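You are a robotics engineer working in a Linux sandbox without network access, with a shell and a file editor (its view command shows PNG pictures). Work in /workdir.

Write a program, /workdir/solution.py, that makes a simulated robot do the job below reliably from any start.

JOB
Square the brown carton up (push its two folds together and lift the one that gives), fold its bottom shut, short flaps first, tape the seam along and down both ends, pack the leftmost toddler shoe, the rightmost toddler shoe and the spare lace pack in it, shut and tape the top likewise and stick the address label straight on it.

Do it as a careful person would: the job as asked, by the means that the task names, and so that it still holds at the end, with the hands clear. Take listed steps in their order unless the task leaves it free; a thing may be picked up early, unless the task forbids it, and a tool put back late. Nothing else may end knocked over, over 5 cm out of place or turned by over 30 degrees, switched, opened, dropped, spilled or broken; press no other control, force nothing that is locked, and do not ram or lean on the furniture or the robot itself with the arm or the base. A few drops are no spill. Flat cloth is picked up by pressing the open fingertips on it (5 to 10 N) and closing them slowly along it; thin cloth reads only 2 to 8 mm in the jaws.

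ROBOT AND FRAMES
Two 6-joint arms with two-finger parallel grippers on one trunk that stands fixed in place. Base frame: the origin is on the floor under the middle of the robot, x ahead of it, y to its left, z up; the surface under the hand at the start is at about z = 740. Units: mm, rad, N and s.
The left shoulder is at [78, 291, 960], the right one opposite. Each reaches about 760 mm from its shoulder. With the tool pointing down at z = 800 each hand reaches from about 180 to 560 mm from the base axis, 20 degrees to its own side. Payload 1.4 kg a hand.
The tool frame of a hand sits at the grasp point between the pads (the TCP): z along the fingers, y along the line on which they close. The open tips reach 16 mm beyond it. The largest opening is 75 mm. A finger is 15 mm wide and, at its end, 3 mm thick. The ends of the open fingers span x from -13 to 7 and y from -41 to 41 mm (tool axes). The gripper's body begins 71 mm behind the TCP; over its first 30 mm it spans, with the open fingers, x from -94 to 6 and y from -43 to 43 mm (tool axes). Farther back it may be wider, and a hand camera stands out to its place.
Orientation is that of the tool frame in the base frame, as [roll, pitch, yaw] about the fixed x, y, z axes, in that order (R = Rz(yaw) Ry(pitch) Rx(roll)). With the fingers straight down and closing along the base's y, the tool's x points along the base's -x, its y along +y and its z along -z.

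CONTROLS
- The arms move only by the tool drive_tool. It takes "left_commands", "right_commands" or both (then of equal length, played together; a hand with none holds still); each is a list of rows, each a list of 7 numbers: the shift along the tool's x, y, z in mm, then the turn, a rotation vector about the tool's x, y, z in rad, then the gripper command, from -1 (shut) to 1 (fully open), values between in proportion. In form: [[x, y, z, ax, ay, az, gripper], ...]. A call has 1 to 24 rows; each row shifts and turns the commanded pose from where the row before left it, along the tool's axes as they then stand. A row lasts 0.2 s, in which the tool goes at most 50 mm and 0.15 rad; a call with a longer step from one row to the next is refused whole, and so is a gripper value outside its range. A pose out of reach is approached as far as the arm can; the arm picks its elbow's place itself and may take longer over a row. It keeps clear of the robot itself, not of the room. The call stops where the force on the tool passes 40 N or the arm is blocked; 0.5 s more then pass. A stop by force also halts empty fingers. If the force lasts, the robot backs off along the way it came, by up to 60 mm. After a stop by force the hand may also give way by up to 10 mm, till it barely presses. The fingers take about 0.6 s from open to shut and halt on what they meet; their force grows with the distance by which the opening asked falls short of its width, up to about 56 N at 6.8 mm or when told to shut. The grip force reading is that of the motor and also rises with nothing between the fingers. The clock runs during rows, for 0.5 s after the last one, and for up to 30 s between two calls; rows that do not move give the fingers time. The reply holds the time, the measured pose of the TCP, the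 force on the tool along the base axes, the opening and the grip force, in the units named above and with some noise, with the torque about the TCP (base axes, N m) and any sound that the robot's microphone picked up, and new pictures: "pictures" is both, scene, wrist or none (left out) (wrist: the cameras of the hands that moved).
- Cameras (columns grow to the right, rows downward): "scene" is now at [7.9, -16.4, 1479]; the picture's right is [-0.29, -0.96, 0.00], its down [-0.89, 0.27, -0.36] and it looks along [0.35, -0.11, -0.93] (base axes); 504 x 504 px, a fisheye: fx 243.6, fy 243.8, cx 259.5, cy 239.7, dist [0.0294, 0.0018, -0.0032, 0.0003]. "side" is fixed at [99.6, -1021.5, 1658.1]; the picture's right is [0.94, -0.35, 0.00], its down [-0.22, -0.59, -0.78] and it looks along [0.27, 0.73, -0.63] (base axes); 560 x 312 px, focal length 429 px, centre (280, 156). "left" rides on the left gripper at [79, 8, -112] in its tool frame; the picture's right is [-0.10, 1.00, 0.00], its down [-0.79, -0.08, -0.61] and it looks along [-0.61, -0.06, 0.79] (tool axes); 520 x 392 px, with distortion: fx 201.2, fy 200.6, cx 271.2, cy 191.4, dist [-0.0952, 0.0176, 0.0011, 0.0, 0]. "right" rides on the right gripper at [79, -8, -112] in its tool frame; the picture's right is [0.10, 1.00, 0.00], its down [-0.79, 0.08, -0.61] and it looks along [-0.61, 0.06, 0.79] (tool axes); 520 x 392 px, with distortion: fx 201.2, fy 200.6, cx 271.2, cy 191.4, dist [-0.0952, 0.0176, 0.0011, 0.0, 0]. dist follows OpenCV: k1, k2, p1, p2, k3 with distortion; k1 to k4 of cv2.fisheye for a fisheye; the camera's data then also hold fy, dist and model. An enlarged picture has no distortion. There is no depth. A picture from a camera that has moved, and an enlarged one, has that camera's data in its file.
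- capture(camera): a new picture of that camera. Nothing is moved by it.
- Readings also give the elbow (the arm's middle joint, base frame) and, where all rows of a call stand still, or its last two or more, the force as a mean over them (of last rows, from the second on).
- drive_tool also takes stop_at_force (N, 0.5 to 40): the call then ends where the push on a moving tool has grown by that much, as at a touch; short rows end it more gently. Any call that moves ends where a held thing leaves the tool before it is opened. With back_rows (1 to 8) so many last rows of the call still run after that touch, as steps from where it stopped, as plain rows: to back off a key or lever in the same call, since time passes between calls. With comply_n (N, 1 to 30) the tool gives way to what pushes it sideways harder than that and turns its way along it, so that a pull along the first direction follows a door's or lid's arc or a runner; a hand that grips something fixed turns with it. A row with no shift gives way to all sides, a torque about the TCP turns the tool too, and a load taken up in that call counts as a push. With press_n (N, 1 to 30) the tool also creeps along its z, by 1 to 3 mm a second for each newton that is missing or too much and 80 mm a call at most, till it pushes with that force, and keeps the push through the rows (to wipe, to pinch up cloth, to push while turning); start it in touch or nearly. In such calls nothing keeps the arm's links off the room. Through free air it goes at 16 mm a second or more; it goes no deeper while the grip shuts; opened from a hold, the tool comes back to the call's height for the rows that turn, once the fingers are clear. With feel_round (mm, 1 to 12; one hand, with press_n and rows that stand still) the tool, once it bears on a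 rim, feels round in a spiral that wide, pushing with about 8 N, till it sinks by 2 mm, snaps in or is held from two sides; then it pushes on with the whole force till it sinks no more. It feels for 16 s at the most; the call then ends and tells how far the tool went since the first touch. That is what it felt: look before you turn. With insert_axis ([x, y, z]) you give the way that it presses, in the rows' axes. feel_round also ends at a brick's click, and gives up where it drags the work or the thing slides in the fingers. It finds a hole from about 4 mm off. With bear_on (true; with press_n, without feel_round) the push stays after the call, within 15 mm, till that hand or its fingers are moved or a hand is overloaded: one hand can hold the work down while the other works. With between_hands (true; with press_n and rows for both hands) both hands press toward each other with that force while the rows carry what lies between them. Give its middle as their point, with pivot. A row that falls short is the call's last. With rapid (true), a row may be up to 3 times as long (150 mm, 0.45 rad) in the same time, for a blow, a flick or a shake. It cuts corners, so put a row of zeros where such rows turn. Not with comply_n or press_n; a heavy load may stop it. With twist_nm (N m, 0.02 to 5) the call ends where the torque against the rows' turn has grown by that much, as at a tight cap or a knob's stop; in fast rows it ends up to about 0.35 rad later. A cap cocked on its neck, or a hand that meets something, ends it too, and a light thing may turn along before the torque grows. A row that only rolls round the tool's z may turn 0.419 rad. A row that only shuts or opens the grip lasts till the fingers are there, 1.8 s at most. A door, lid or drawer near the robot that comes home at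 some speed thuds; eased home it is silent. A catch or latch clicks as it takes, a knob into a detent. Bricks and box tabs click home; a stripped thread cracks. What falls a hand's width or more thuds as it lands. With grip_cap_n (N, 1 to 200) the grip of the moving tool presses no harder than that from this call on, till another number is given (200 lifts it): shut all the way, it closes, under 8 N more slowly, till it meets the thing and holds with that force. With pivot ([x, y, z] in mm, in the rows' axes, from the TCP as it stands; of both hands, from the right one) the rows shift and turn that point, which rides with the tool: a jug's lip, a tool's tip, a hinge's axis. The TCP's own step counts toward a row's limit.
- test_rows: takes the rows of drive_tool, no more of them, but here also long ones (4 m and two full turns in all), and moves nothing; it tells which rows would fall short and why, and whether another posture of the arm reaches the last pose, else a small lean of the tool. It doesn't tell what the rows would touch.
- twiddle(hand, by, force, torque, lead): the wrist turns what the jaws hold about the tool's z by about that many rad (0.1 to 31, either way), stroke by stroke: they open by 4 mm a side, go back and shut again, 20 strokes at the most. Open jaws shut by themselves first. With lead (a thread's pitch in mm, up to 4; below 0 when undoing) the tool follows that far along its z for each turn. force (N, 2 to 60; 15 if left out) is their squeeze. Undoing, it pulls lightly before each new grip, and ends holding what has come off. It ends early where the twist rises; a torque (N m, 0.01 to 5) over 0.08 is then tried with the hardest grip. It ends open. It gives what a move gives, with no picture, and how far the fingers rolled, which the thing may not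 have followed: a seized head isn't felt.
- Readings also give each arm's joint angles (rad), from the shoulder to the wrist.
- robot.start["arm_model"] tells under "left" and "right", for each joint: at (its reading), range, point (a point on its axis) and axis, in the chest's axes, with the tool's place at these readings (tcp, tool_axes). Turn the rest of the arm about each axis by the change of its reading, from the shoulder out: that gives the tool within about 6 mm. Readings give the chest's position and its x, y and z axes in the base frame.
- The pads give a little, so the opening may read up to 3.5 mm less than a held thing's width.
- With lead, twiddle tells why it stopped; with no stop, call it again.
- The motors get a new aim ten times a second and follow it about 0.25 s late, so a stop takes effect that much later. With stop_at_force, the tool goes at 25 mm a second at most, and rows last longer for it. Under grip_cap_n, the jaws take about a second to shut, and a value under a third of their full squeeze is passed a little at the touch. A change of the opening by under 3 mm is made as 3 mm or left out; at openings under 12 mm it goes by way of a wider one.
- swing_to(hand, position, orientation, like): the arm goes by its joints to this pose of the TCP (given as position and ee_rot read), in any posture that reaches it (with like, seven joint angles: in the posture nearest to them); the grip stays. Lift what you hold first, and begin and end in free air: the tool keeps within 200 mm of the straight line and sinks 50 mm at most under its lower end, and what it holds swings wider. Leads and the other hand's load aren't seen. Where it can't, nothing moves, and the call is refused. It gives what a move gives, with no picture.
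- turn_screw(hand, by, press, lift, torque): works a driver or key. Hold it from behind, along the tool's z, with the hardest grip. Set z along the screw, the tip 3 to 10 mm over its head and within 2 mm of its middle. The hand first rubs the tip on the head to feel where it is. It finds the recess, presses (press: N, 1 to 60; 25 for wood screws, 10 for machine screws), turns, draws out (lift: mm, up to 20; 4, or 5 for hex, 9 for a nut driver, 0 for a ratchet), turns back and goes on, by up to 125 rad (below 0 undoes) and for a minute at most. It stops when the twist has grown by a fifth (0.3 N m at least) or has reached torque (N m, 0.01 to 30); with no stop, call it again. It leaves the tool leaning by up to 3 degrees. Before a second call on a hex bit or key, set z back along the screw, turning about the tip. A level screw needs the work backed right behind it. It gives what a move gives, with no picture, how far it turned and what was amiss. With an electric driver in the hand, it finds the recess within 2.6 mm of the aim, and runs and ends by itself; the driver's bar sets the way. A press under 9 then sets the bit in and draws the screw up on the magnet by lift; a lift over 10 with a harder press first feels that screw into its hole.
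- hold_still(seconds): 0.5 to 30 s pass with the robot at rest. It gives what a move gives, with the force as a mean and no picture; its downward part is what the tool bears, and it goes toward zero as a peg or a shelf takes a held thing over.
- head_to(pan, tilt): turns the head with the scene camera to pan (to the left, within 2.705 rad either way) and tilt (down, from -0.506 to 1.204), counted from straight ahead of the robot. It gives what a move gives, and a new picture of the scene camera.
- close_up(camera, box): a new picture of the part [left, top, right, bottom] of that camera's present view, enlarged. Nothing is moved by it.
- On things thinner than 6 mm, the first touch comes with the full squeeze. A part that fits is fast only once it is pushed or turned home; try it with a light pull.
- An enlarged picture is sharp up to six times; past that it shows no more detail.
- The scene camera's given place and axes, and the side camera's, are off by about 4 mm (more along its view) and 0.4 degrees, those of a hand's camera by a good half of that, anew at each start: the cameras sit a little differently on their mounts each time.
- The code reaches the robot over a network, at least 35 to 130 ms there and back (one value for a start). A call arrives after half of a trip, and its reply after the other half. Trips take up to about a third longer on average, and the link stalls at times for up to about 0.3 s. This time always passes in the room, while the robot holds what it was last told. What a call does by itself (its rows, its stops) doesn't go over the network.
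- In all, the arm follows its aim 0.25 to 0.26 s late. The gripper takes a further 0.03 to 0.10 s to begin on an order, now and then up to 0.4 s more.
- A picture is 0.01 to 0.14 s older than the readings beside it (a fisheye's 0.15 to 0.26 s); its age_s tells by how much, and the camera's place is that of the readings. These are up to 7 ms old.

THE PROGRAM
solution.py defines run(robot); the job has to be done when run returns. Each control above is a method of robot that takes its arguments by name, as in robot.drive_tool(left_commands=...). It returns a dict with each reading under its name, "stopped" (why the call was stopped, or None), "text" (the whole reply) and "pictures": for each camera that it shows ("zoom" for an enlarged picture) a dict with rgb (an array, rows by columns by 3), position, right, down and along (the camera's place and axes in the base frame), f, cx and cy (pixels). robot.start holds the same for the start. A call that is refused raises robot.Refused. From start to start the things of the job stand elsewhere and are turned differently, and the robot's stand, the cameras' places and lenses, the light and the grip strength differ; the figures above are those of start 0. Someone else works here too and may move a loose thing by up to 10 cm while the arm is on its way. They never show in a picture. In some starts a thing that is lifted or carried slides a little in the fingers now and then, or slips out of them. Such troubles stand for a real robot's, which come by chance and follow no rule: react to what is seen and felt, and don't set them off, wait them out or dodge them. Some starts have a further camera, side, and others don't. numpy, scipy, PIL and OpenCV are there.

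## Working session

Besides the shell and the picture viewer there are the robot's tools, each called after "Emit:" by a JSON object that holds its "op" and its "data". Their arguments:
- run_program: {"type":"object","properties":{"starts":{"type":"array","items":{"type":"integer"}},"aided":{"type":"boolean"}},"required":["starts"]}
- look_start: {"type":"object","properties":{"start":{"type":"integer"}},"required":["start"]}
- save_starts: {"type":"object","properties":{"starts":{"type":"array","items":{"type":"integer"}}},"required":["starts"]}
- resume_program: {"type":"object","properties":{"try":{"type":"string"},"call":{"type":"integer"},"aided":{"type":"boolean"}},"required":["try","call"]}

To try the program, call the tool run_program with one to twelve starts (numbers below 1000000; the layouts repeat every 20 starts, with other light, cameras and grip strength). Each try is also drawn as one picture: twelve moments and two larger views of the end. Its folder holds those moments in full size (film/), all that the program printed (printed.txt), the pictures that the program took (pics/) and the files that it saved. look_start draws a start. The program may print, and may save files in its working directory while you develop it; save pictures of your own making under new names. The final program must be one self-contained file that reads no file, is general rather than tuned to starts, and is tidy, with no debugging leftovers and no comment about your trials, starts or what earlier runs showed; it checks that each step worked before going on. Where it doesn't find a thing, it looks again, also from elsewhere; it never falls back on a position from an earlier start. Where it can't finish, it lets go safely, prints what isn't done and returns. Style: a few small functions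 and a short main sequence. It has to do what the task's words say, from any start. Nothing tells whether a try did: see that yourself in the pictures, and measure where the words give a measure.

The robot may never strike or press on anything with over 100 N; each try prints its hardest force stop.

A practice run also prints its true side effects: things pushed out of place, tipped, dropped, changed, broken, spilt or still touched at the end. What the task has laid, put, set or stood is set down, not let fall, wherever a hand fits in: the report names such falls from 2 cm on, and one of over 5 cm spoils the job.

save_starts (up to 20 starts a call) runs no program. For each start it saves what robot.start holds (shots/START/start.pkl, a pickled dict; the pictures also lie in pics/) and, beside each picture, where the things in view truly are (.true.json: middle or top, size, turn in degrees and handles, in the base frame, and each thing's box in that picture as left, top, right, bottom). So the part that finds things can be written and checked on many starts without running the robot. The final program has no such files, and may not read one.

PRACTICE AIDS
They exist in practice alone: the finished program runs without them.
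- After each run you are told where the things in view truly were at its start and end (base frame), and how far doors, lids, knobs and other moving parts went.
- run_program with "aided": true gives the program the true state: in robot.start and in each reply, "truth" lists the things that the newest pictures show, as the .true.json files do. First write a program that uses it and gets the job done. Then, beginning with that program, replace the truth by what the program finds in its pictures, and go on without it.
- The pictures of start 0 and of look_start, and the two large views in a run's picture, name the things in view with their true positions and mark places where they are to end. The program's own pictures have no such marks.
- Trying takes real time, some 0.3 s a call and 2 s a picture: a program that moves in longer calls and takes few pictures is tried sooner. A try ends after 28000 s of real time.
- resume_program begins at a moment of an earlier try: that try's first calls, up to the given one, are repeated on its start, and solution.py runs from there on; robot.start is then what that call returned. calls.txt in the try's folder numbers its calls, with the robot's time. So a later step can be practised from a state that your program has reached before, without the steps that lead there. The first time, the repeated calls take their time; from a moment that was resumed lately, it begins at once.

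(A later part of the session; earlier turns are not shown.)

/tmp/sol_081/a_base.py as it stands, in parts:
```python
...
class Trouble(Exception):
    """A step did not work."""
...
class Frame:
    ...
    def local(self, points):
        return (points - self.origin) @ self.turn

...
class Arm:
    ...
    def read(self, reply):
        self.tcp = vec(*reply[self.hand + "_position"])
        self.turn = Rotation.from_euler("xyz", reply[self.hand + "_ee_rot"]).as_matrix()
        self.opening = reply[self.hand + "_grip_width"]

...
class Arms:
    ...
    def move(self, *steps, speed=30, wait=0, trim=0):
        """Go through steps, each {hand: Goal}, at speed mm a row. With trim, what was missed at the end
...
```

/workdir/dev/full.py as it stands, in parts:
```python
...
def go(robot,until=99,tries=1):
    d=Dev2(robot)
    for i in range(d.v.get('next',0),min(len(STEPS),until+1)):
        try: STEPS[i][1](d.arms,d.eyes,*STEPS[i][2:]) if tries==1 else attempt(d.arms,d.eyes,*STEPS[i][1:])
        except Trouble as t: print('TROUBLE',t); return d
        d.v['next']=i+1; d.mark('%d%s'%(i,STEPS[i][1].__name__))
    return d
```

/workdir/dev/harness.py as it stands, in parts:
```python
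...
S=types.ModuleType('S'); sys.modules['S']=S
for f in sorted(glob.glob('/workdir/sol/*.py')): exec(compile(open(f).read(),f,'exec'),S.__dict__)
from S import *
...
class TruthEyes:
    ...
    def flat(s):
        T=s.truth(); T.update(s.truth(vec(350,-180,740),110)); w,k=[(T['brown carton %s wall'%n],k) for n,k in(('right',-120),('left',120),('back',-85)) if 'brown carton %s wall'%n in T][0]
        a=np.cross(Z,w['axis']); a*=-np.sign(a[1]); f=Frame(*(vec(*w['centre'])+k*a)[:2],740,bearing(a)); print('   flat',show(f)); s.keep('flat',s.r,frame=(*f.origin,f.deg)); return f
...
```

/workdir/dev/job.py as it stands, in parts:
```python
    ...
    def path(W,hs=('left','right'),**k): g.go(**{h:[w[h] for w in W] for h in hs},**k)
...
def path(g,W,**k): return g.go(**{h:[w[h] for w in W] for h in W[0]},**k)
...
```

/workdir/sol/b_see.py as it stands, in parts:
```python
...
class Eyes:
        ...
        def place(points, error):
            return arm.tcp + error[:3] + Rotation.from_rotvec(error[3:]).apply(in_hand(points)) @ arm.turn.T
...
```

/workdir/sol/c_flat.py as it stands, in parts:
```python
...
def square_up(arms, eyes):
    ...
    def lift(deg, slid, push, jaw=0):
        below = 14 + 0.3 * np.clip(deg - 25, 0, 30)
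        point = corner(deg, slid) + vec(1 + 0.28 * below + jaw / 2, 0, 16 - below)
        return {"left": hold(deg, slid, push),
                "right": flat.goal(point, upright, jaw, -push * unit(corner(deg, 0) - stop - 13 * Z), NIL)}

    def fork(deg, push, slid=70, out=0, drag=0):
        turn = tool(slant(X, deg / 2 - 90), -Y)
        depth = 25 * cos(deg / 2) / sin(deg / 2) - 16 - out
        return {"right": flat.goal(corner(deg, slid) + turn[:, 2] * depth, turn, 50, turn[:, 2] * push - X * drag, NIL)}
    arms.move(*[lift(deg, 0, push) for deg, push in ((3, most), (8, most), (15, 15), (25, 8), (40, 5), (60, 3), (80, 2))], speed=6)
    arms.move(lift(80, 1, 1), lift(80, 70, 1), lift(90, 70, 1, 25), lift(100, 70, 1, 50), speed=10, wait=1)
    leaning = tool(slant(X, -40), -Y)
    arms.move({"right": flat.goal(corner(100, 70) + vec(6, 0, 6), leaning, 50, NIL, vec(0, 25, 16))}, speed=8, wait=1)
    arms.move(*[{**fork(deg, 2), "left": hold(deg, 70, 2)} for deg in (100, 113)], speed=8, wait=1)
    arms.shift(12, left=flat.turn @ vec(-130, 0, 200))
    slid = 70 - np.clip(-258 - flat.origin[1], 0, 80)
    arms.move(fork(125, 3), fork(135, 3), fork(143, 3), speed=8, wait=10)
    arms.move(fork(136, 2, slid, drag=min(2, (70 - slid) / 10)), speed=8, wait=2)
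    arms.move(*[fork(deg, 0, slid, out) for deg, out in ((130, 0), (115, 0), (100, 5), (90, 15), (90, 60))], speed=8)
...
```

Emit:
{"op": "run_program", "data": {"starts": [28,23,35,40], "aided": true}}

```text
start 28: the program ran to its end; ended at 421 s after 239 calls; force stops 0; side effects: shoe carton back bottom is still touched; parcel gun is still touched; picture: runs/082_start28/film.png
truly, at the start (base frame, mm): toddler shoe middle [606.0, -82.0, 771.0], turned -146.0 degrees; brown carton inside top [330.0, -186.0, 828.0], turned -149.0 degrees; toddler shoe middle [529.0, -128.0, 771.0], turned -152.0 degrees; spare lace pack middle [454.0, -3.0, 754.0], turned -85.0 degrees; address label middle [647.0, -244.0, 815.0], turned -149.0 degrees; brown carton back top flap middle [257.0, -393.0, 752.0], turned to 0.0 degrees (shut 90.0, open 0.0); brown carton back wall middle [208.0, -313.0, 752.0], turned to 178.0 degrees (shut 90.0, open 0.0); brown carton front top flap middle [402.0, -304.0, 742.0], turned to 0.0 degrees (shut 90.0, open 0.0); brown carton left top flap middle [430.0, -283.0, 749.0], turned to 0.0 degrees (shut 90.0, open 0.0); brown carton left wall middle [383.0, -206.0, 749.0], turned to 2.0 degrees (shut 90.0, open 0.0); brown carton back bottom flap middle [160.0, -233.0, 752.0], turned to 0.0 degrees (shut 90.0, open 0.0); brown carton front bottom flap middle [304.0, -144.0, 742.0], turned to 0.0 degrees (shut 90.0, open 0.0); brown carton left bottom flap middle [337.0, -129.0, 749.0], turned to 0.0 degrees (shut 90.0, open 0.0); carton leaflet middle [504.0, -634.0, 873.0], turned -149.0 degrees; red tape gun middle [59.0, -609.0, 769.0], turned 31.0 degrees; label feeder middle [660.0, -266.0, 777.0],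 turned -149.0 degrees
truly, at the end (base frame, mm): brown carton middle [375.0, -235.0, 876.0], turned -56.0 degrees; toddler shoe middle [606.0, -82.0, 771.0], turned -146.0 degrees; brown carton inside top [448.0, -185.0, 919.0], turned -56.0 degrees; toddler shoe middle [529.0, -128.0, 771.0], turned -152.0 degrees; spare lace pack middle [454.0, -3.0, 754.0], turned -85.0 degrees; address label middle [647.0, -244.0, 815.0], turned -149.0 degrees; brown carton left bottom flap middle [404.0, -124.0, 916.0], turned to 96.3 degrees (shut 90.0, open 0.0); red tape gun middle [281.0, 38.0, 1006.0], turned -54.0 degrees; brown carton back bottom flap middle [487.0, -166.0, 924.0], turned to 90.3 degrees (shut 90.0, open 0.0); brown carton left wall middle [380.0, -88.0, 874.0], turned to 87.7 degrees (shut 90.0, open 0.0); brown carton back wall middle [522.0, -142.0, 872.0], turned to 92.3 degrees (shut 90.0, open 0.0); brown carton front bottom flap middle [378.0, -233.0, 970.0], turned to 1.4 degrees (shut 90.0, open 0.0); brown carton left top flap middle [379.0, -90.0, 784.0], turned to 1.4 degrees (shut 90.0, open 0.0); brown carton right bottom flap middle [495.0, -252.0, 921.0], turned to 90.1 degrees (shut 90.0, open 0.0); brown carton back top flap middle [510.0, -151.0, 781.0], turned to 17.6 degrees (shut 90.0, open 0.0); brown carton front top flap middle [371.0, -238.0, 783.0], turned to -4.8 degrees (shut 90.0, open 0.0)
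truly, parts that move: brown carton back top flap turns from 90 (shut) to 0 (open) degrees: 0 at the start, 0 to 18.1 on the way, 17.6 at the end; brown carton back wall turns from 90 (shut) to 0 (open) degrees: 178 at the start, 45 to 178 on the way, 92.3 at the end; brown carton front top flap turns from 90 (shut) to 0 (open) degrees: 0 at the start, -13.2 to 1.6 on the way, -4.8 at the end; brown carton left top flap turns from 90 (shut) to 0 (open) degrees: 0 at the start, 0 to 1.6 on the way, 1.4 at the end; brown carton left wall turns from 90 (shut) to 0 (open) degrees: 2 at the start, 2 to 135 on the way, 87.7 at the end; brown carton back bottom flap turns from 90 (shut) to 0 (open) degrees: 0 at the start, -26.1 to 90.3 on the way, 90.3 at the end; brown carton front bottom flap turns from 90 (shut) to 0 (open) degrees: 0 at the start, -2.4 to 11.3 on the way, 1.4 at the end; brown carton left bottom flap turns from 90 (shut) to 0 (open) degrees: 0 at the start, 0 to 163.5 on the way, 96.3 at the end
   z tape gun err [5. 3. 2.]  q0.50/0.82
   z tape gun err [4. 1. 1.]  q0.50/0.81
   r tape gun err [-27. -35.   8.] 
== 0look_round: call 11 t9
   z flat carton (275,-271,740,-149) 
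   z flat carton (294,-299,740,-118) 
   z flat carton (307,-326,740,-88) 
   z flat carton (311,-327,740,-90) 
   box (309,-238,828,-93) th86 
== 1square_up: call 61 t132
   box (384,-229,876,-55) th76 bb-8
== 2stand_up: call 73 t160
   box (372,-233,880,-50) th80 bb-8 rb-4
   box (386,-235,876,-56) th86 bb-8 lb22 rb-4
    > (387,-229,878,-56) th87 bb-8 lb161 rb-6
== 3fold_left_flap: call 104 t213
   box (384,-228,876,-57) th88 bb-8 lb103
    > (380,-224,876,-56) th88 bb-8 lb91 rb102
    > (383,-230,877,-55) th89 bb-8 bt4 lb164 rb157
== 4fold_right_flap: call 133 t256
   box (374,-229,876,-57) th88 bb-8 lb103 rb104
    > (396,-219,876,-60) th88 bb90 bt5 lb96 rb90
   bear left 9 [ 7.  -3.3 -0.2]
    > (433,-208,874,-55) th88 bb90 bt18 fb6 ft-4 lb100 rb90
   bear right 13 [11.  -0.3  1.4]
    > (443,-201,873,-55) th88 bb90 bt18 ft-13 lb102 rb90
   box (438,-198,876,-55) th88 lb96 rb90
== 5fold_long_flaps: call 171 t311
   r tape gun err [-25.   6.   5.] 
   r tape gun err [-23.   7.   6.] 
    > (443,-195,876,-55) th88 bb90 bt11 lb96 rb90
   roller off -5 err 2 m0.65
   roller off -6 err 0 m0.66
   roller off 11 err 11 m0.75
   ! 239 right hand out of reach, approached as far as the arm can: row 3 (row 3: the arm would meet the other arm; short by 6.0 mm and 0.017 rad)
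TROUBLE an arm fell short

start 23: the program ran to its end; ended at 250 s after 132 calls; force stops 0; side effects: shoe carton left bottom is still touched; shoe carton back bottom is still touched; picture: runs/082_start23/film.png
truly, at the start (base frame, mm): brown carton middle [405.0, -44.0, 742.0], turned -102.0 degrees; toddler shoe middle [570.0, 231.0, 771.0], turned -128.0 degrees; brown carton inside top [362.0, -34.0, 828.0], turned -102.0 degrees; toddler shoe middle [501.0, 129.0, 771.0], turned -113.0 degrees; spare lace pack middle [434.0, 261.0, 754.0], turned -31.0 degrees; address label middle [673.0, 30.0, 815.0], turned -102.0 degrees; red tape gun middle [242.0, -484.0, 769.0], turned 49.0 degrees; brown carton left bottom flap middle [325.0, 9.0, 749.0], turned to 0.0 degrees (shut 90.0, open 0.0); brown carton right wall middle [362.0, -244.0, 745.0], turned to 2.0 degrees (shut 90.0, open 0.0); brown carton right bottom flap middle [274.0, -225.0, 745.0], turned to -0.0 degrees (shut 90.0, open 0.0); brown carton left wall middle [413.0, -9.0, 749.0], turned to 2.0 degrees (shut 90.0, open 0.0); brown carton back wall middle [369.0, -210.0, 752.0], turned to 178.0 degrees (shut 90.0, open 0.0); brown carton back bottom flap middle [278.0, -190.0, 752.0], turned to 0.0 degrees (shut 90.0, open 0.0); brown carton front bottom flap middle [313.0, -24.0, 742.0], turned to 0.0 degrees (shut 90.0, open 0.0); shoe wipe middle [165.0, -674.0, 747.0], its own corners [[159.0, -665.0, 749.0], [160.0, -677.0, 744.0], [172.0, -684.0, 746.0], [173.0, -676.0, 741.0]], 49% lying open; brown carton back top flap middle [461.0, -230.0, 752.0], turned to 0.0 degrees (shut 90.0, open 0.0)
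truly, at the end (base frame, mm): brown carton middle [399.0, -188.0, 876.0], turned -48.0 degrees; toddler shoe middle [570.0, 231.0, 771.0], turned -128.0 degrees; brown carton inside top [463.0, -129.0, 920.0], turned -48.0 degrees; toddler shoe middle [501.0, 129.0, 771.0], turned -113.0 degrees; spare lace pack middle [434.0, 261.0, 754.0], turned -31.0 degrees; address label middle [673.0, 30.0, 815.0], turned -102.0 degrees; brown carton left bottom flap middle [410.0, -70.0, 913.0], turned to 102.0 degrees (shut 90.0, open 0.0); brown carton back bottom flap middle [496.0, -99.0, 925.0], turned to 90.5 degrees (shut 90.0, open 0.0); brown carton front bottom flap middle [402.0, -185.0, 970.0], turned to 4.3 degrees (shut 90.0, open 0.0); brown carton left wall middle [381.0, -39.0, 875.0], turned to 89.9 degrees (shut 90.0, open 0.0); brown carton front top flap middle [397.0, -189.0, 783.0], turned to -1.1 degrees (shut 90.0, open 0.0); brown carton right bottom flap middle [517.0, -187.0, 919.0], turned to 94.1 degrees (shut 90.0, open 0.0); brown carton back wall middle [527.0, -71.0, 874.0], turned to 90.1 degrees (shut 90.0, open 0.0); brown carton left top flap middle [380.0, -40.0, 785.0], turned to 0.3 degrees (shut 90.0, open 0.0); brown carton right wall middle [545.0, -219.0, 875.0], turned to 89.9 degrees (shut 90.0, open 0.0); brown carton back top flap middle [518.0, -79.0, 782.0], turned to 14.4 degrees (shut 90.0, open 0.0)
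truly, parts that move: brown carton left bottom flap turns from 90 (shut) to 0 (open) degrees: 0 at the start, 0 to 156.7 on the way, 102 at the end; brown carton right wall turns from 90 (shut) to 0 (open) degrees: 2 at the start, 2 to 135 on the way, 89.9 at the end; brown carton right bottom flap turns from 90 (shut) to 0 (open) degrees: -0 at the start, -1.2 to 150.5 on the way, 94.1 at the end; brown carton left wall turns from 90 (shut) to 0 (open) degrees: 2 at the start, 2 to 135 on the way, 89.9 at the end; brown carton back wall turns from 90 (shut) to 0 (open) degrees: 178 at the start, 45 to 178 on the way, 90.1 at the end; brown carton back bottom flap turns from 90 (shut) to 0 (open) degrees: 0 at the start, -28.1 to 90.6 on the way, 90.5 at the end; brown carton front bottom flap turns from 90 (shut) to 0 (open) degrees: 0 at the start, -1.5 to 16.3 on the way, 4.3 at the end; brown carton back top flap turns from 90 (shut) to 0 (open) degrees: 0 at the start, 0 to 17.4 on the way, 14.4 at the end
== 0look_round: call 8 t6
   z flat carton (390,-130,740,-102) 
   z flat carton (322,-124,740,-88) 
   box (323,-95,829,-90) th88 
== 1square_up: call 34 t81
   box (417,-174,876,-46) th77 
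== 2stand_up: call 46 t109
   box (416,-184,876,-43) th83 bb-8
   box (429,-182,876,-48) th86 bb-8 lb23 ERR [11.  2.] 1
    > (430,-182,878,-48) th87 bb-8 lb157
== 3fold_left_flap: call 74 t161
   box (426,-178,876,-49) th88 bb-8 lb99
    > (425,-180,876,-47) th88 bb-8 lb88 rb100
    > (432,-182,885,-48) th88 bb-8 bt4 fb16 lb157 rb150
== 4fold_right_flap: call 102 t205
   box (424,-177,876,-48) th89 bb-8 fb4 lb93 rb84
    > (421,-172,876,-51) th91 bb90 fb8 lb93 rb90
   bear left 0 [ 6.2 -1.5 -0.2]
    > (466,-128,875,-47) th90 bb90 bt15 fb4 lb102 rb94
TROUBLE the right hand doesn't bear where it should

start 35: the program ran to its end; ended at 35 s after 21 calls; force stops 1, the hardest at 40 N; side effects: none; picture: runs/082_start35/film.png
truly, at the start (base frame, mm): brown carton middle [366.0, -46.0, 742.0], turned -110.0 degrees; toddler shoe middle [592.0, 221.0, 771.0], turned -146.0 degrees; brown carton inside top [324.0, -31.0, 828.0], turned -110.0 degrees; toddler shoe middle [578.0, 85.0, 771.0], turned -137.0 degrees; spare lace pack middle [460.0, 154.0, 754.0], turned -67.0 degrees; address label middle [691.0, -73.0, 815.0], turned -101.0 degrees; brown carton back wall middle [308.0, -206.0, 752.0], turned to 178.0 degrees (shut 90.0, open 0.0); brown carton back bottom flap middle [220.0, -174.0, 752.0], turned to 0.0 degrees (shut 90.0, open 0.0); brown carton front bottom flap middle [278.0, -14.0, 742.0], turned to 0.0 degrees (shut 90.0, open 0.0); brown carton back top flap middle [396.0, -238.0, 752.0], turned to 0.0 degrees (shut 90.0, open 0.0); brown carton left wall middle [378.0, -13.0, 749.0], turned to 2.0 degrees (shut 90.0, open 0.0); brown carton left bottom flap middle [294.0, 18.0, 749.0], turned to 0.0 degrees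 (shut 90.0, open 0.0); brown carton front top flap middle [454.0, -78.0, 742.0], turned to 0.0 degrees (shut 90.0, open 0.0); brown carton left top flap middle [463.0, -44.0, 749.0], turned to 0.0 degrees (shut 90.0, open 0.0); red tape gun middle [303.0, -511.0, 769.0], turned 50.0 degrees
truly, at the end (base frame, mm): brown carton middle [324.0, -40.0, 742.0], turned -87.0 degrees; toddler shoe middle [592.0, 221.0, 771.0], turned -146.0 degrees; brown carton inside top [280.0, -43.0, 828.0], turned -87.0 degrees; toddler shoe middle [578.0, 85.0, 771.0], turned -137.0 degrees; spare lace pack middle [460.0, 154.0, 754.0], turned -67.0 degrees; address label middle [691.0, -73.0, 815.0], turned -101.0 degrees; brown carton right wall middle [335.0, -245.0, 745.0], turned to 2.0 degrees (shut 90.0, open 0.0); brown carton left wall middle [322.0, -5.0, 749.0], turned to 2.0 degrees (shut 90.0, open 0.0); brown carton left bottom flap middle [232.0, -10.0, 749.0], turned to 0.0 degrees (shut 90.0, open 0.0); brown carton back wall middle [333.0, -210.0, 752.0], turned to 178.0 degrees (shut 90.0, open 0.0); brown carton right bottom flap middle [245.0, -250.0, 745.0], turned to -0.0 degrees (shut 90.0, open 0.0); brown carton left top flap middle [412.0, -1.0, 749.0], turned to 0.0 degrees (shut 90.0, open 0.0); red tape gun middle [303.0, -511.0, 769.0], turned 50.0 degrees; brown carton back top flap middle [426.0, -205.0, 751.0], turned to 0.4 degrees (shut 90.0, open 0.0); brown carton front bottom flap middle [230.0, -45.0, 742.0], turned to 0.0 degrees (shut 90.0, open 0.0); brown carton back bottom flap middle [239.0, -215.0, 752.0], turned to 0.0 degrees (shut 90.0, open 0.0)
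truly, parts that move: brown carton back wall turns from 90 (shut) to 0 (open) degrees: 178 at the start, 178 to 178 on the way, 178 at the end; brown carton back bottom flap turns from 90 (shut) to 0 (open) degrees: 0 at the start, 0 to 0 on the way, 0 at the end; brown carton front bottom flap turns from 90 (shut) to 0 (open) degrees: 0 at the start, 0 to 0 on the way, 0 at the end; brown carton back top flap turns from 90 (shut) to 0 (open) degrees: 0 at the start, 0 to 0.5 on the way, 0.4 at the end; brown carton left wall turns from 90 (shut) to 0 (open) degrees: 2 at the start, 2 to 2 on the way, 2 at the end; brown carton left bottom flap turns from 90 (shut) to 0 (open) degrees: 0 at the start, 0 to 0 on the way, 0 at the end; brown carton front top flap turns from 90 (shut) to 0 (open) degrees: 0 at the start, 0 to 0 on the way, 0 at the end; brown carton left top flap turns from 90 (shut) to 0 (open) degrees: 0 at the start, 0 to 0 on the way, 0 at the end
== 0look_round: call 8 t6
   z flat carton (337,-127,740,-109) 
   z flat carton (326,-125,740,-86) 
   ! 21 stops so far: 1, the hardest at 40 N stopped in row 9 (left hand): the force on the tool passed its limit at 40 N (the readings are from after the sto
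TROUBLE stopped in row 9 (left hand): the force on the tool passed its limit at 40 N (the readings are from after the stop); the commanded pose is now the measured one

start 40: the program ran to its end; ended at 106 s after 45 calls; force stops 0; side effects: none; picture: runs/082_start40/film.png
truly, at the start (base frame, mm): toddler shoe middle [511.0, 138.0, 771.0], turned -123.0 degrees; brown carton inside top [297.0, -66.0, 828.0], turned -126.0 degrees; toddler shoe middle [458.0, 65.0, 771.0], turned -129.0 degrees; spare lace pack middle [656.0, 110.0, 754.0], turned -42.0 degrees; address label middle [611.0, 4.0, 815.0], turned -126.0 degrees; brown carton back wall middle [234.0, -230.0, 752.0], turned to 178.0 degrees (shut 90.0, open 0.0); brown carton left wall middle [354.0, -64.0, 749.0], turned to 2.0 degrees (shut 90.0, open 0.0); brown carton back top flap middle [311.0, -285.0, 752.0], turned to 0.0 degrees (shut 90.0, open 0.0); brown carton front top flap middle [410.0, -147.0, 742.0], turned to 0.0 degrees (shut 90.0, open 0.0); brown carton back bottom flap middle [158.0, -175.0, 752.0], turned to 0.0 degrees (shut 90.0, open 0.0); brown carton left top flap middle [427.0, -116.0, 749.0], turned to 0.0 degrees (shut 90.0, open 0.0); brown carton front bottom flap middle [257.0, -37.0, 742.0], turned to 0.0 degrees (shut 90.0, open 0.0); brown carton left bottom flap middle [281.0, -11.0, 749.0], turned to 0.0 degrees (shut 90.0, open 0.0); label feeder middle [633.0, -11.0, 777.0], turned -126.0 degrees; red tape gun middle [212.0, -561.0, 769.0], turned 54.0 degrees; carton leaflet middle [632.0, -411.0, 873.0], turned -126.0 degrees
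truly, at the end (base frame, mm): brown carton middle [333.0, -166.0, 742.0], turned -98.0 degrees; toddler shoe middle [511.0, 138.0, 771.0], turned -123.0 degrees; brown carton inside top [289.0, -160.0, 828.0], turned -98.0 degrees; toddler shoe middle [458.0, 65.0, 771.0], turned -129.0 degrees; spare lace pack middle [656.0, 110.0, 754.0], turned -42.0 degrees; address label middle [611.0, 4.0, 815.0], turned -126.0 degrees; red tape gun middle [204.0, -565.0, 769.0], turned 34.0 degrees; brown carton back bottom flap middle [217.0, -321.0, 751.0], turned to 0.3 degrees (shut 90.0, open 0.0); brown carton back wall middle [310.0, -334.0, 752.0], turned to 178.0 degrees (shut 90.0, open 0.0); shoe wipe middle [38.0, -703.0, 747.0], its own corners [[32.0, -694.0, 749.0], [32.0, -705.0, 744.0], [44.0, -713.0, 746.0], [45.0, -705.0, 741.0]], 49% lying open; brown carton back top flap middle [403.0, -347.0, 751.0], turned to 0.3 degrees (shut 90.0, open 0.0); yellow tub middle [126.0, -841.0, 767.0], turned -36.0 degrees
truly, parts that move: brown carton back wall turns from 90 (shut) to 0 (open) degrees: 178 at the start, 178 to 178 on the way, 178 at the end; brown carton left wall turns from 90 (shut) to 0 (open) degrees: 2 at the start, 2 to 2 on the way, 2 at the end; brown carton back top flap turns from 90 (shut) to 0 (open) degrees: 0 at the start, 0 to 0.5 on the way, 0.3 at the end; brown carton front top flap turns from 90 (shut) to 0 (open) degrees: 0 at the start, 0 to 0 on the way, 0 at the end; brown carton back bottom flap turns from 90 (shut) to 0 (open) degrees: 0 at the start, 0 to 0.4 on the way, 0.3 at the end; brown carton left top flap turns from 90 (shut) to 0 (open) degrees: 0 at the start, 0 to 0 on the way, 0 at the end; brown carton front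 bottom flap turns from 90 (shut) to 0 (open) degrees: 0 at the start, 0 to 0.1 on the way, 0 at the end; brown carton left bottom flap turns from 90 (shut) to 0 (open) degrees: 0 at the start, 0 to 0.3 on the way, 0.3 at the end
   z shoe err [-3. -9. -3.] 
   z tape gun err [ 1.  8. -2.] 
== 0look_round: call 8 t6
   z flat carton (279,-166,740,-127) 
   z flat carton (287,-192,740,-105) 
   z flat carton (314,-236,740,-88) 
   box (322,-250,747,-97) th3  ERR [ -44. -105.] 2
TROUBLE the carton doesn't stay square
```

```bash
cd /workdir
python3 - <<'E'
P='/workdir/sol/'
s=open(P+'c_flat.py').read()
a=s.index('    arms.move(*[lift(deg, 0, push)'); b=s.index('    arms.move(lift(80, 1, 1)')
s=s[:a]+'''    probe(arms, lift, flat)
    arms.move(*[lift(deg, 0, push) for deg, push in ((60, 3), (80, 2))], speed=8)
'''+s[b:]
open(P+'c_flat.py','w').write(s)
E
cat > solution.py <<'E'
import sys; sys.path.insert(0,'/workdir/dev')
from full import *
def probe(arms,lift,flat):
    def st(tag):
        r=arms.robot.last; T={t['name']:t for t in arms.robot.close_up(camera='scene',box=[200,150,380,330])['truth']}
        th=[(t['now'] if 'back' not in n else 180-t['now']) for n,t in T.items() if 'wall' in n]; L,R=flat.local(arms.left.place(16*Z)),flat.local(arms.right.place(16*Z))
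        print(tag,th[:1],'L',L[::2],(r['left_ft_force']@flat.turn).round(),'R',R[::2],(r['right_ft_force']@flat.turn).round()); return th and th[0]>6
    st('0')
    for push in(12,16,20,24,28):
        arms.move(lift(8,0,push),speed=6,wait=5)
        if st(push): break
    for deg,push in((15,12),(25,8),(40,5)): arms.move(lift(deg,0,push),speed=6); st('d%d'%deg)
    raise Trouble('end')
S.probe=probe
def run(robot): go(robot)
E
```

```text
(no output)
```

Emit:
{"op": "run_program", "data": {"starts": [35,40,37], "aided": true}}

```text
start 35: the program ran to its end; ended at 47 s after 31 calls; force stops 0; side effects: shoe carton is still touched; shoe carton right is still touched; picture: runs/083_start35/film.png
truly, at the start (base frame, mm): brown carton middle [366.0, -46.0, 742.0], turned -110.0 degrees; toddler shoe middle [592.0, 221.0, 771.0], turned -146.0 degrees; brown carton inside top [324.0, -31.0, 828.0], turned -110.0 degrees; toddler shoe middle [578.0, 85.0, 771.0], turned -137.0 degrees; spare lace pack middle [460.0, 154.0, 754.0], turned -67.0 degrees; address label middle [691.0, -73.0, 815.0], turned -101.0 degrees; brown carton back wall middle [308.0, -206.0, 752.0], turned to 178.0 degrees (shut 90.0, open 0.0); brown carton back bottom flap middle [220.0, -174.0, 752.0], turned to 0.0 degrees (shut 90.0, open 0.0); brown carton front bottom flap middle [278.0, -14.0, 742.0], turned to 0.0 degrees (shut 90.0, open 0.0); brown carton back top flap middle [396.0, -238.0, 752.0], turned to 0.0 degrees (shut 90.0, open 0.0); brown carton left wall middle [378.0, -13.0, 749.0], turned to 2.0 degrees (shut 90.0, open 0.0); brown carton left bottom flap middle [294.0, 18.0, 749.0], turned to 0.0 degrees (shut 90.0, open 0.0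); brown carton front top flap middle [454.0, -78.0, 742.0], turned to 0.0 degrees (shut 90.0, open 0.0); brown carton left top flap middle [463.0, -44.0, 749.0], turned to 0.0 degrees (shut 90.0, open 0.0); red tape gun middle [303.0, -511.0, 769.0], turned 50.0 degrees
truly, at the end (base frame, mm): brown carton middle [318.0, -43.0, 742.0], turned -85.0 degrees; toddler shoe middle [592.0, 221.0, 771.0], turned -146.0 degrees; brown carton inside top [273.0, -46.0, 828.0], turned -85.0 degrees; toddler shoe middle [578.0, 85.0, 771.0], turned -137.0 degrees; spare lace pack middle [460.0, 154.0, 754.0], turned -67.0 degrees; address label middle [691.0, -73.0, 815.0], turned -101.0 degrees; brown carton left wall middle [313.0, 13.0, 800.0], turned to 39.7 degrees (shut 90.0, open 0.0); brown carton right wall middle [333.0, -229.0, 797.0], turned to 39.7 degrees (shut 90.0, open 0.0); brown carton left top flap middle [403.0, 21.0, 800.0], turned to -0.0 degrees (shut 90.0, open 0.0); brown carton back wall middle [329.0, -173.0, 854.0], turned to 140.3 degrees (shut 90.0, open 0.0); brown carton left bottom flap middle [224.0, 6.0, 800.0], turned to 0.0 degrees (shut 90.0, open 0.0); brown carton right bottom flap middle [244.0, -236.0, 796.0], turned to -0.0 degrees (shut 90.0, open 0.0); brown carton back top flap middle [422.0, -165.0, 854.0], turned to 0.4 degrees (shut 90.0, open 0.0); brown carton front top flap middle [411.0, -35.0, 742.0], turned to 0.1 degrees (shut 90.0, open 0.0); brown carton back bottom flap middle [235.0, -181.0, 854.0], turned to 0.0 degrees (shut 90.0, open 0.0); brown carton front bottom flap middle [224.0, -50.0, 742.0], turned to 0.1 degrees (shut 90.0, open 0.0)
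truly, parts that move: brown carton back wall turns from 90 (shut) to 0 (open) degrees: 178 at the start, 140.3 to 178 on the way, 140.3 at the end; brown carton back bottom flap turns from 90 (shut) to 0 (open) degrees: 0 at the start, 0 to 0 on the way, 0 at the end; brown carton front bottom flap turns from 90 (shut) to 0 (open) degrees: 0 at the start, 0 to 0.1 on the way, 0.1 at the end; brown carton back top flap turns from 90 (shut) to 0 (open) degrees: 0 at the start, 0 to 0.5 on the way, 0.4 at the end; brown carton left wall turns from 90 (shut) to 0 (open) degrees: 2 at the start, 2 to 39.7 on the way, 39.7 at the end; brown carton left bottom flap turns from 90 (shut) to 0 (open) degrees: 0 at the start, 0 to 0 on the way, 0 at the end; brown carton front top flap turns from 90 (shut) to 0 (open) degrees: 0 at the start, 0 to 0.1 on the way, 0.1 at the end; brown carton left top flap turns from 90 (shut) to 0 (open) degrees: 0 at the start, 0 to 0 on the way, -0 at the end
== 0look_round: call 8 t6
   z flat carton (337,-128,740,-109) 
   z flat carton (326,-126,740,-86) 
0 [2.0] L [-198.9    2.3] [-11.  -1.   5.] R [206.4  -0.3] [ 9. -0.  1.]
12 [2.0] L [-198.2    3.2] [-13.  -1.  -0.] R [204.1  23. ] [11.  0. -2.]
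16 [10.5] L [-197.5    3.7] [-16.  -0.  -0.] R [201.7  24.4] [15. -0.  0.]
d15 [16.9] L [-198.5    2.8] [-11.   0.   1.] R [198.5  43.5] [11. -0. -1.]
d25 [26.8] L [-199.4    2.3] [-8.  0.  3.] R [189.5  70.6] [ 8.  0. -1.]
d40 [39.7] L [-199.9    1.9] [-6.  2.  4.] R [170.9 103.5] [ 8. -0. -1.]
TROUBLE end

start 40: the program ran to its end; ended at 81 s after 48 calls; force stops 0; side effects: none; picture: runs/083_start40/film.png
truly, at the start (base frame, mm): toddler shoe middle [511.0, 138.0, 771.0], turned -123.0 degrees; brown carton inside top [297.0, -66.0, 828.0], turned -126.0 degrees; toddler shoe middle [458.0, 65.0, 771.0], turned -129.0 degrees; spare lace pack middle [656.0, 110.0, 754.0], turned -42.0 degrees; address label middle [611.0, 4.0, 815.0], turned -126.0 degrees; brown carton back wall middle [234.0, -230.0, 752.0], turned to 178.0 degrees (shut 90.0, open 0.0); brown carton left wall middle [354.0, -64.0, 749.0], turned to 2.0 degrees (shut 90.0, open 0.0); brown carton back top flap middle [311.0, -285.0, 752.0], turned to 0.0 degrees (shut 90.0, open 0.0); brown carton front top flap middle [410.0, -147.0, 742.0], turned to 0.0 degrees (shut 90.0, open 0.0); brown carton back bottom flap middle [158.0, -175.0, 752.0], turned to 0.0 degrees (shut 90.0, open 0.0); brown carton left top flap middle [427.0, -116.0, 749.0], turned to 0.0 degrees (shut 90.0, open 0.0); brown carton front bottom flap middle [257.0, -37.0, 742.0], turned to 0.0 degrees (shut 90.0, open 0.0); brown carton left bottom flap middle [281.0, -11.0, 749.0], turned to 0.0 degrees (shut 90.0, open 0.0); label feeder middle [633.0, -11.0, 777.0], turned -126.0 degrees; red tape gun middle [212.0, -561.0, 769.0], turned 54.0 degrees; carton leaflet middle [632.0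, -411.0, 873.0], turned -126.0 degrees
truly, at the end (base frame, mm): brown carton middle [324.0, -228.0, 742.0], turned -95.0 degrees; toddler shoe middle [511.0, 138.0, 771.0], turned -123.0 degrees; brown carton inside top [279.0, -225.0, 828.0], turned -95.0 degrees; toddler shoe middle [458.0, 65.0, 771.0], turned -129.0 degrees; spare lace pack middle [656.0, 110.0, 754.0], turned -42.0 degrees; address label middle [611.0, 4.0, 815.0], turned -126.0 degrees; brown carton back wall middle [310.0, -398.0, 752.0], turned to 178.0 degrees (shut 90.0, open 0.0); brown carton back bottom flap middle [216.0, -390.0, 752.0], turned to -0.1 degrees (shut 90.0, open 0.0); brown carton back top flap middle [403.0, -405.0, 751.0], turned to 0.4 degrees (shut 90.0, open 0.0); brown carton left wall middle [327.0, -193.0, 749.0], turned to 2.0 degrees (shut 90.0, open 0.0); brown carton left bottom flap middle [237.0, -186.0, 749.0], turned to -0.8 degrees (shut 90.0, open 0.0); brown carton left top flap middle [416.0, -201.0, 749.0], turned to -0.4 degrees (shut 90.0, open 0.0); brown carton front bottom flap middle [230.0, -220.0, 742.0], turned to 0.3 degrees (shut 90.0, open 0.0); brown carton front top flap middle [417.0, -236.0, 742.0], turned to 0.3 degrees (shut 90.0, open 0.0); red tape gun middle [185.0, -584.0, 769.0], turned 23.0 degrees; carton leaflet middle [634.0, -412.0, 873.0], turned -125.0 degrees
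truly, parts that move: brown carton back wall turns from 90 (shut) to 0 (open) degrees: 178 at the start, 178 to 178 on the way, 178 at the end; brown carton left wall turns from 90 (shut) to 0 (open) degrees: 2 at the start, 2 to 2 on the way, 2 at the end; brown carton back top flap turns from 90 (shut) to 0 (open) degrees: 0 at the start, 0 to 0.5 on the way, 0.4 at the end; brown carton front top flap turns from 90 (shut) to 0 (open) degrees: 0 at the start, 0 to 0.3 on the way, 0.3 at the end; brown carton back bottom flap turns from 90 (shut) to 0 (open) degrees: 0 at the start, -0.4 to 0.3 on the way, -0.1 at the end; brown carton left top flap turns from 90 (shut) to 0 (open) degrees: 0 at the start, -0.4 to 0.1 on the way, -0.4 at the end; brown carton front bottom flap turns from 90 (shut) to 0 (open) degrees: 0 at the start, 0 to 0.3 on the way, 0.3 at the end; brown carton left bottom flap turns from 90 (shut) to 0 (open) degrees: 0 at the start, -0.8 to 0.4 on the way, -0.8 at the end
   z shoe err [-3. -9. -2.] 
   z tape gun err [ 1.  8. -2.] 
== 0look_round: call 8 t6
   z flat carton (279,-166,740,-126) 
   z flat carton (290,-193,740,-105) 
   z flat carton (316,-236,740,-87) 
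0 [2.0] L [-193.4    5.9] [-11.  -2.   6.] R [189.9   6.7] [ 5. -2.  8.]
12 [2.0] L [-153.1   33. ] [-2.  1. -2.] R [128.5  28.8] [ 3.  2. -1.]
16 [2.0] L [-138.6   49.1] [-1.  1. -3.] R [108.6  32.9] [2. 1. 0.]
20 [2.0] L [-125.9   63.8] [-3. -1. -2.] R [92.7 38.2] [1. 1. 1.]
24 [2.0] L [-121.6   68.9] [-5.  1. -3.] R [79.4 42.7] [ 2. -2.  4.]
28 [2.0] L [-114.9   76.6] [-7. -0. -4.] R [64.8 49.7] [4. 0. 4.]
d15 [2.0] L [-146.2   43.2] [2. 1. 2.] R [126.8  49.1] [-3. -2. -1.]
d25 [2.0] L [-163.6   26.1] [0. 1. 2.] R [136.   75.2] [ 0. -0. -2.]
d40 [2.0] L [-178.5   14.2] [1. 0. 0.] R [128.6 107.4] [ 0. -1. -3.]
TROUBLE end

start 37: the program ran to its end; ended at 48 s after 32 calls; force stops 0; side effects: shoe carton is still touched; shoe carton right is still touched; shoe carton left is still touched; picture: runs/083_start37/film.png
truly, at the start (base frame, mm): brown carton middle [470.0, -50.0, 742.0], turned -103.0 degrees; toddler shoe middle [548.0, 229.0, 771.0], turned -100.0 degrees; brown carton inside top [427.0, -40.0, 828.0], turned -103.0 degrees; toddler shoe middle [527.0, 142.0, 771.0], turned -106.0 degrees; spare lace pack middle [382.0, 179.0, 754.0], turned -106.0 degrees; address label middle [692.0, 143.0, 815.0], turned -103.0 degrees; brown carton front bottom flap middle [379.0, -28.0, 742.0], turned to 0.0 degrees (shut 90.0, open 0.0); brown carton left bottom flap middle [391.0, 5.0, 749.0], turned to 0.0 degrees (shut 90.0, open 0.0); brown carton back bottom flap middle [340.0, -194.0, 752.0], turned to 0.0 degrees (shut 90.0, open 0.0); brown carton left wall middle [479.0, -16.0, 749.0], turned to 2.0 degrees (shut 90.0, open 0.0); brown carton back wall middle [431.0, -216.0, 752.0], turned to 178.0 degrees (shut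 90.0, open 0.0); brown carton left top flap middle [566.0, -37.0, 749.0], turned to 0.0 degrees (shut 90.0, open 0.0); brown carton front top flap middle [562.0, -72.0, 742.0], turned to 0.0 degrees (shut 90.0, open 0.0); brown carton back top flap middle [522.0, -237.0, 752.0], turned to 0.0 degrees (shut 90.0, open 0.0)
truly, at the end (base frame, mm): brown carton middle [389.0, -125.0, 742.0], turned -89.0 degrees; toddler shoe middle [548.0, 229.0, 771.0], turned -100.0 degrees; brown carton inside top [344.0, -126.0, 828.0], turned -89.0 degrees; toddler shoe middle [527.0, 142.0, 771.0], turned -106.0 degrees; spare lace pack middle [382.0, 179.0, 754.0], turned -106.0 degrees; address label middle [692.0, 143.0, 815.0], turned -103.0 degrees; brown carton left wall middle [387.0, -69.0, 800.0], turned to 39.9 degrees (shut 90.0, open 0.0); brown carton right wall middle [393.0, -311.0, 797.0], turned to 39.9 degrees (shut 90.0, open 0.0); brown carton left top flap middle [477.0, -67.0, 800.0], turned to -0.0 degrees (shut 90.0, open 0.0); brown carton back wall middle [392.0, -255.0, 855.0], turned to 140.1 degrees (shut 90.0, open 0.0); brown carton left bottom flap middle [297.0, -71.0, 799.0], turned to 0.3 degrees (shut 90.0, open 0.0); brown carton right bottom flap middle [303.0, -313.0, 797.0], turned to -0.0 degrees (shut 90.0, open 0.0); brown carton back top flap middle [485.0, -253.0, 854.0], turned to 0.4 degrees (shut 90.0, open 0.0); brown carton front top flap middle [482.0, -122.0, 742.0], turned to 0.1 degrees (shut 90.0, open 0.0); brown carton back bottom flap middle [298.0, -257.0, 855.0], turned to 0.0 degrees (shut 90.0, open 0.0); brown carton front bottom flap middle [295.0, -127.0, 742.0], turned to 0.0 degrees (shut 90.0, open 0.0)
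truly, parts that move: brown carton front bottom flap turns from 90 (shut) to 0 (open) degrees: 0 at the start, 0 to 0 on the way, 0 at the end; brown carton left bottom flap turns from 90 (shut) to 0 (open) degrees: 0 at the start, 0 to 0.4 on the way, 0.3 at the end; brown carton back bottom flap turns from 90 (shut) to 0 (open) degrees: 0 at the start, 0 to 0 on the way, 0 at the end; brown carton left wall turns from 90 (shut) to 0 (open) degrees: 2 at the start, 2 to 39.9 on the way, 39.9 at the end; brown carton back wall turns from 90 (shut) to 0 (open) degrees: 178 at the start, 140.1 to 178 on the way, 140.1 at the end; brown carton left top flap turns from 90 (shut) to 0 (open) degrees: 0 at the start, 0 to 0 on the way, -0 at the end; brown carton front top flap turns from 90 (shut) to 0 (open) degrees: 0 at the start, 0 to 0.1 on the way, 0.1 at the end; brown carton back top flap turns from 90 (shut) to 0 (open) degrees: 0 at the start, 0 to 0.5 on the way, 0.4 at the end
   z tape gun (533,-529,740,77) 
== 0look_round: call 8 t6
   z flat carton (455,-135,740,-104) 
   z flat carton (394,-206,740,-88) 
0 [2.0] L [-198.4    4.3] [-12.  -4.   7.] R [209.6  -0.2] [ 8. -0.  2.]
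12 [2.0] L [-197.7    5.7] [-13.  -2.   1.] R [207.2  21.5] [10. -1. -2.]
16 [9.4] L [-196.7    6. ] [-16.  -3.  -0.] R [204.9  21.6] [15.  4. -1.]
d15 [16.0] L [-198.1    5.1] [-10.   1.   2.] R [201.7  41.1] [10.  3. -3.]
d25 [26.4] L [-199.     4.5] [-5.  4.  1.] R [192.1  69.7] [ 7. -0. -1.]
d40 [39.9] L [-199.8    3.9] [-5.  0.  4.] R [171.6 103.8] [ 5. -0. -1.]
TROUBLE end
```

```bash
cd /workdir; ls; ls sol dev tools; wc -l sol/*.py dev/*.py; cat solution.py | head -80
```

```text
dev
looks
pics
runs
shots
sol
solution.py
start0
tools
v
dev:
__pycache__
cam.py
col.py
d0.py
exp043.py
exp067.py
exp072.py
fitcol.py
full.py
gun.py
harness.py
job.py
kin.py
mock.py
plan2.py
plan3.py
plan4.py
plan5.py
plan_flaps.py
plan_tape.py
rig.py
styles.py

sol:
a_base.py
b_see.py
c_flat.py
d_box.py
e_tape.py
f_pack.py
h_run.py

tools:
dry.py
dv.py
handerr.py
layouts.py
maps.py
mont.py
pv.py
t_box.py
t_carton.py
t_flat.py
t_map.py
t_pinch.py
t_see.py
t_spot.py
   341 sol/a_base.py
   301 sol/b_see.py
   141 sol/c_flat.py
   240 sol/d_box.py
   171 sol/e_tape.py
    49 sol/f_pack.py
    21 sol/h_run.py
    34 dev/cam.py
    33 dev/col.py
     9 dev/d0.py
    11 dev/exp043.py
    29 dev/exp067.py
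    29 dev/exp072.py
    22 dev/fitcol.py
    71 dev/full.py
    50 dev/gun.py
   116 dev/harness.py
   204 dev/job.py
    47 dev/kin.py
    60 dev/mock.py
    20 dev/plan2.py
    16 dev/plan3.py
    20 dev/plan4.py
    22 dev/plan5.py
    35 dev/plan_flaps.py
    27 dev/plan_tape.py
   122 dev/rig.py
    23 dev/styles.py
  2264 total
import sys; sys.path.insert(0,'/workdir/dev')
from full import *
def probe(arms,lift,flat):
    def st(tag):
        r=arms.robot.last; T={t['name']:t for t in arms.robot.close_up(camera='scene',box=[200,150,380,330])['truth']}
        th=[(t['now'] if 'back' not in n else 180-t['now']) for n,t in T.items() if 'wall' in n]; L,R=flat.local(arms.left.place(16*Z)),flat.local(arms.right.place(16*Z))
        print(tag,th[:1],'L',L[::2],(r['left_ft_force']@flat.turn).round(),'R',R[::2],(r['right_ft_force']@flat.turn).round()); return th and th[0]>6
    st('0')
    for push in(12,16,20,24,28):
        arms.move(lift(8,0,push),speed=6,wait=5)
        if st(push): break
    for deg,push in((15,12),(25,8),(40,5)): arms.move(lift(deg,0,push),speed=6); st('d%d'%deg)
    raise Trouble('end')
S.probe=probe
def run(robot): go(robot)
```

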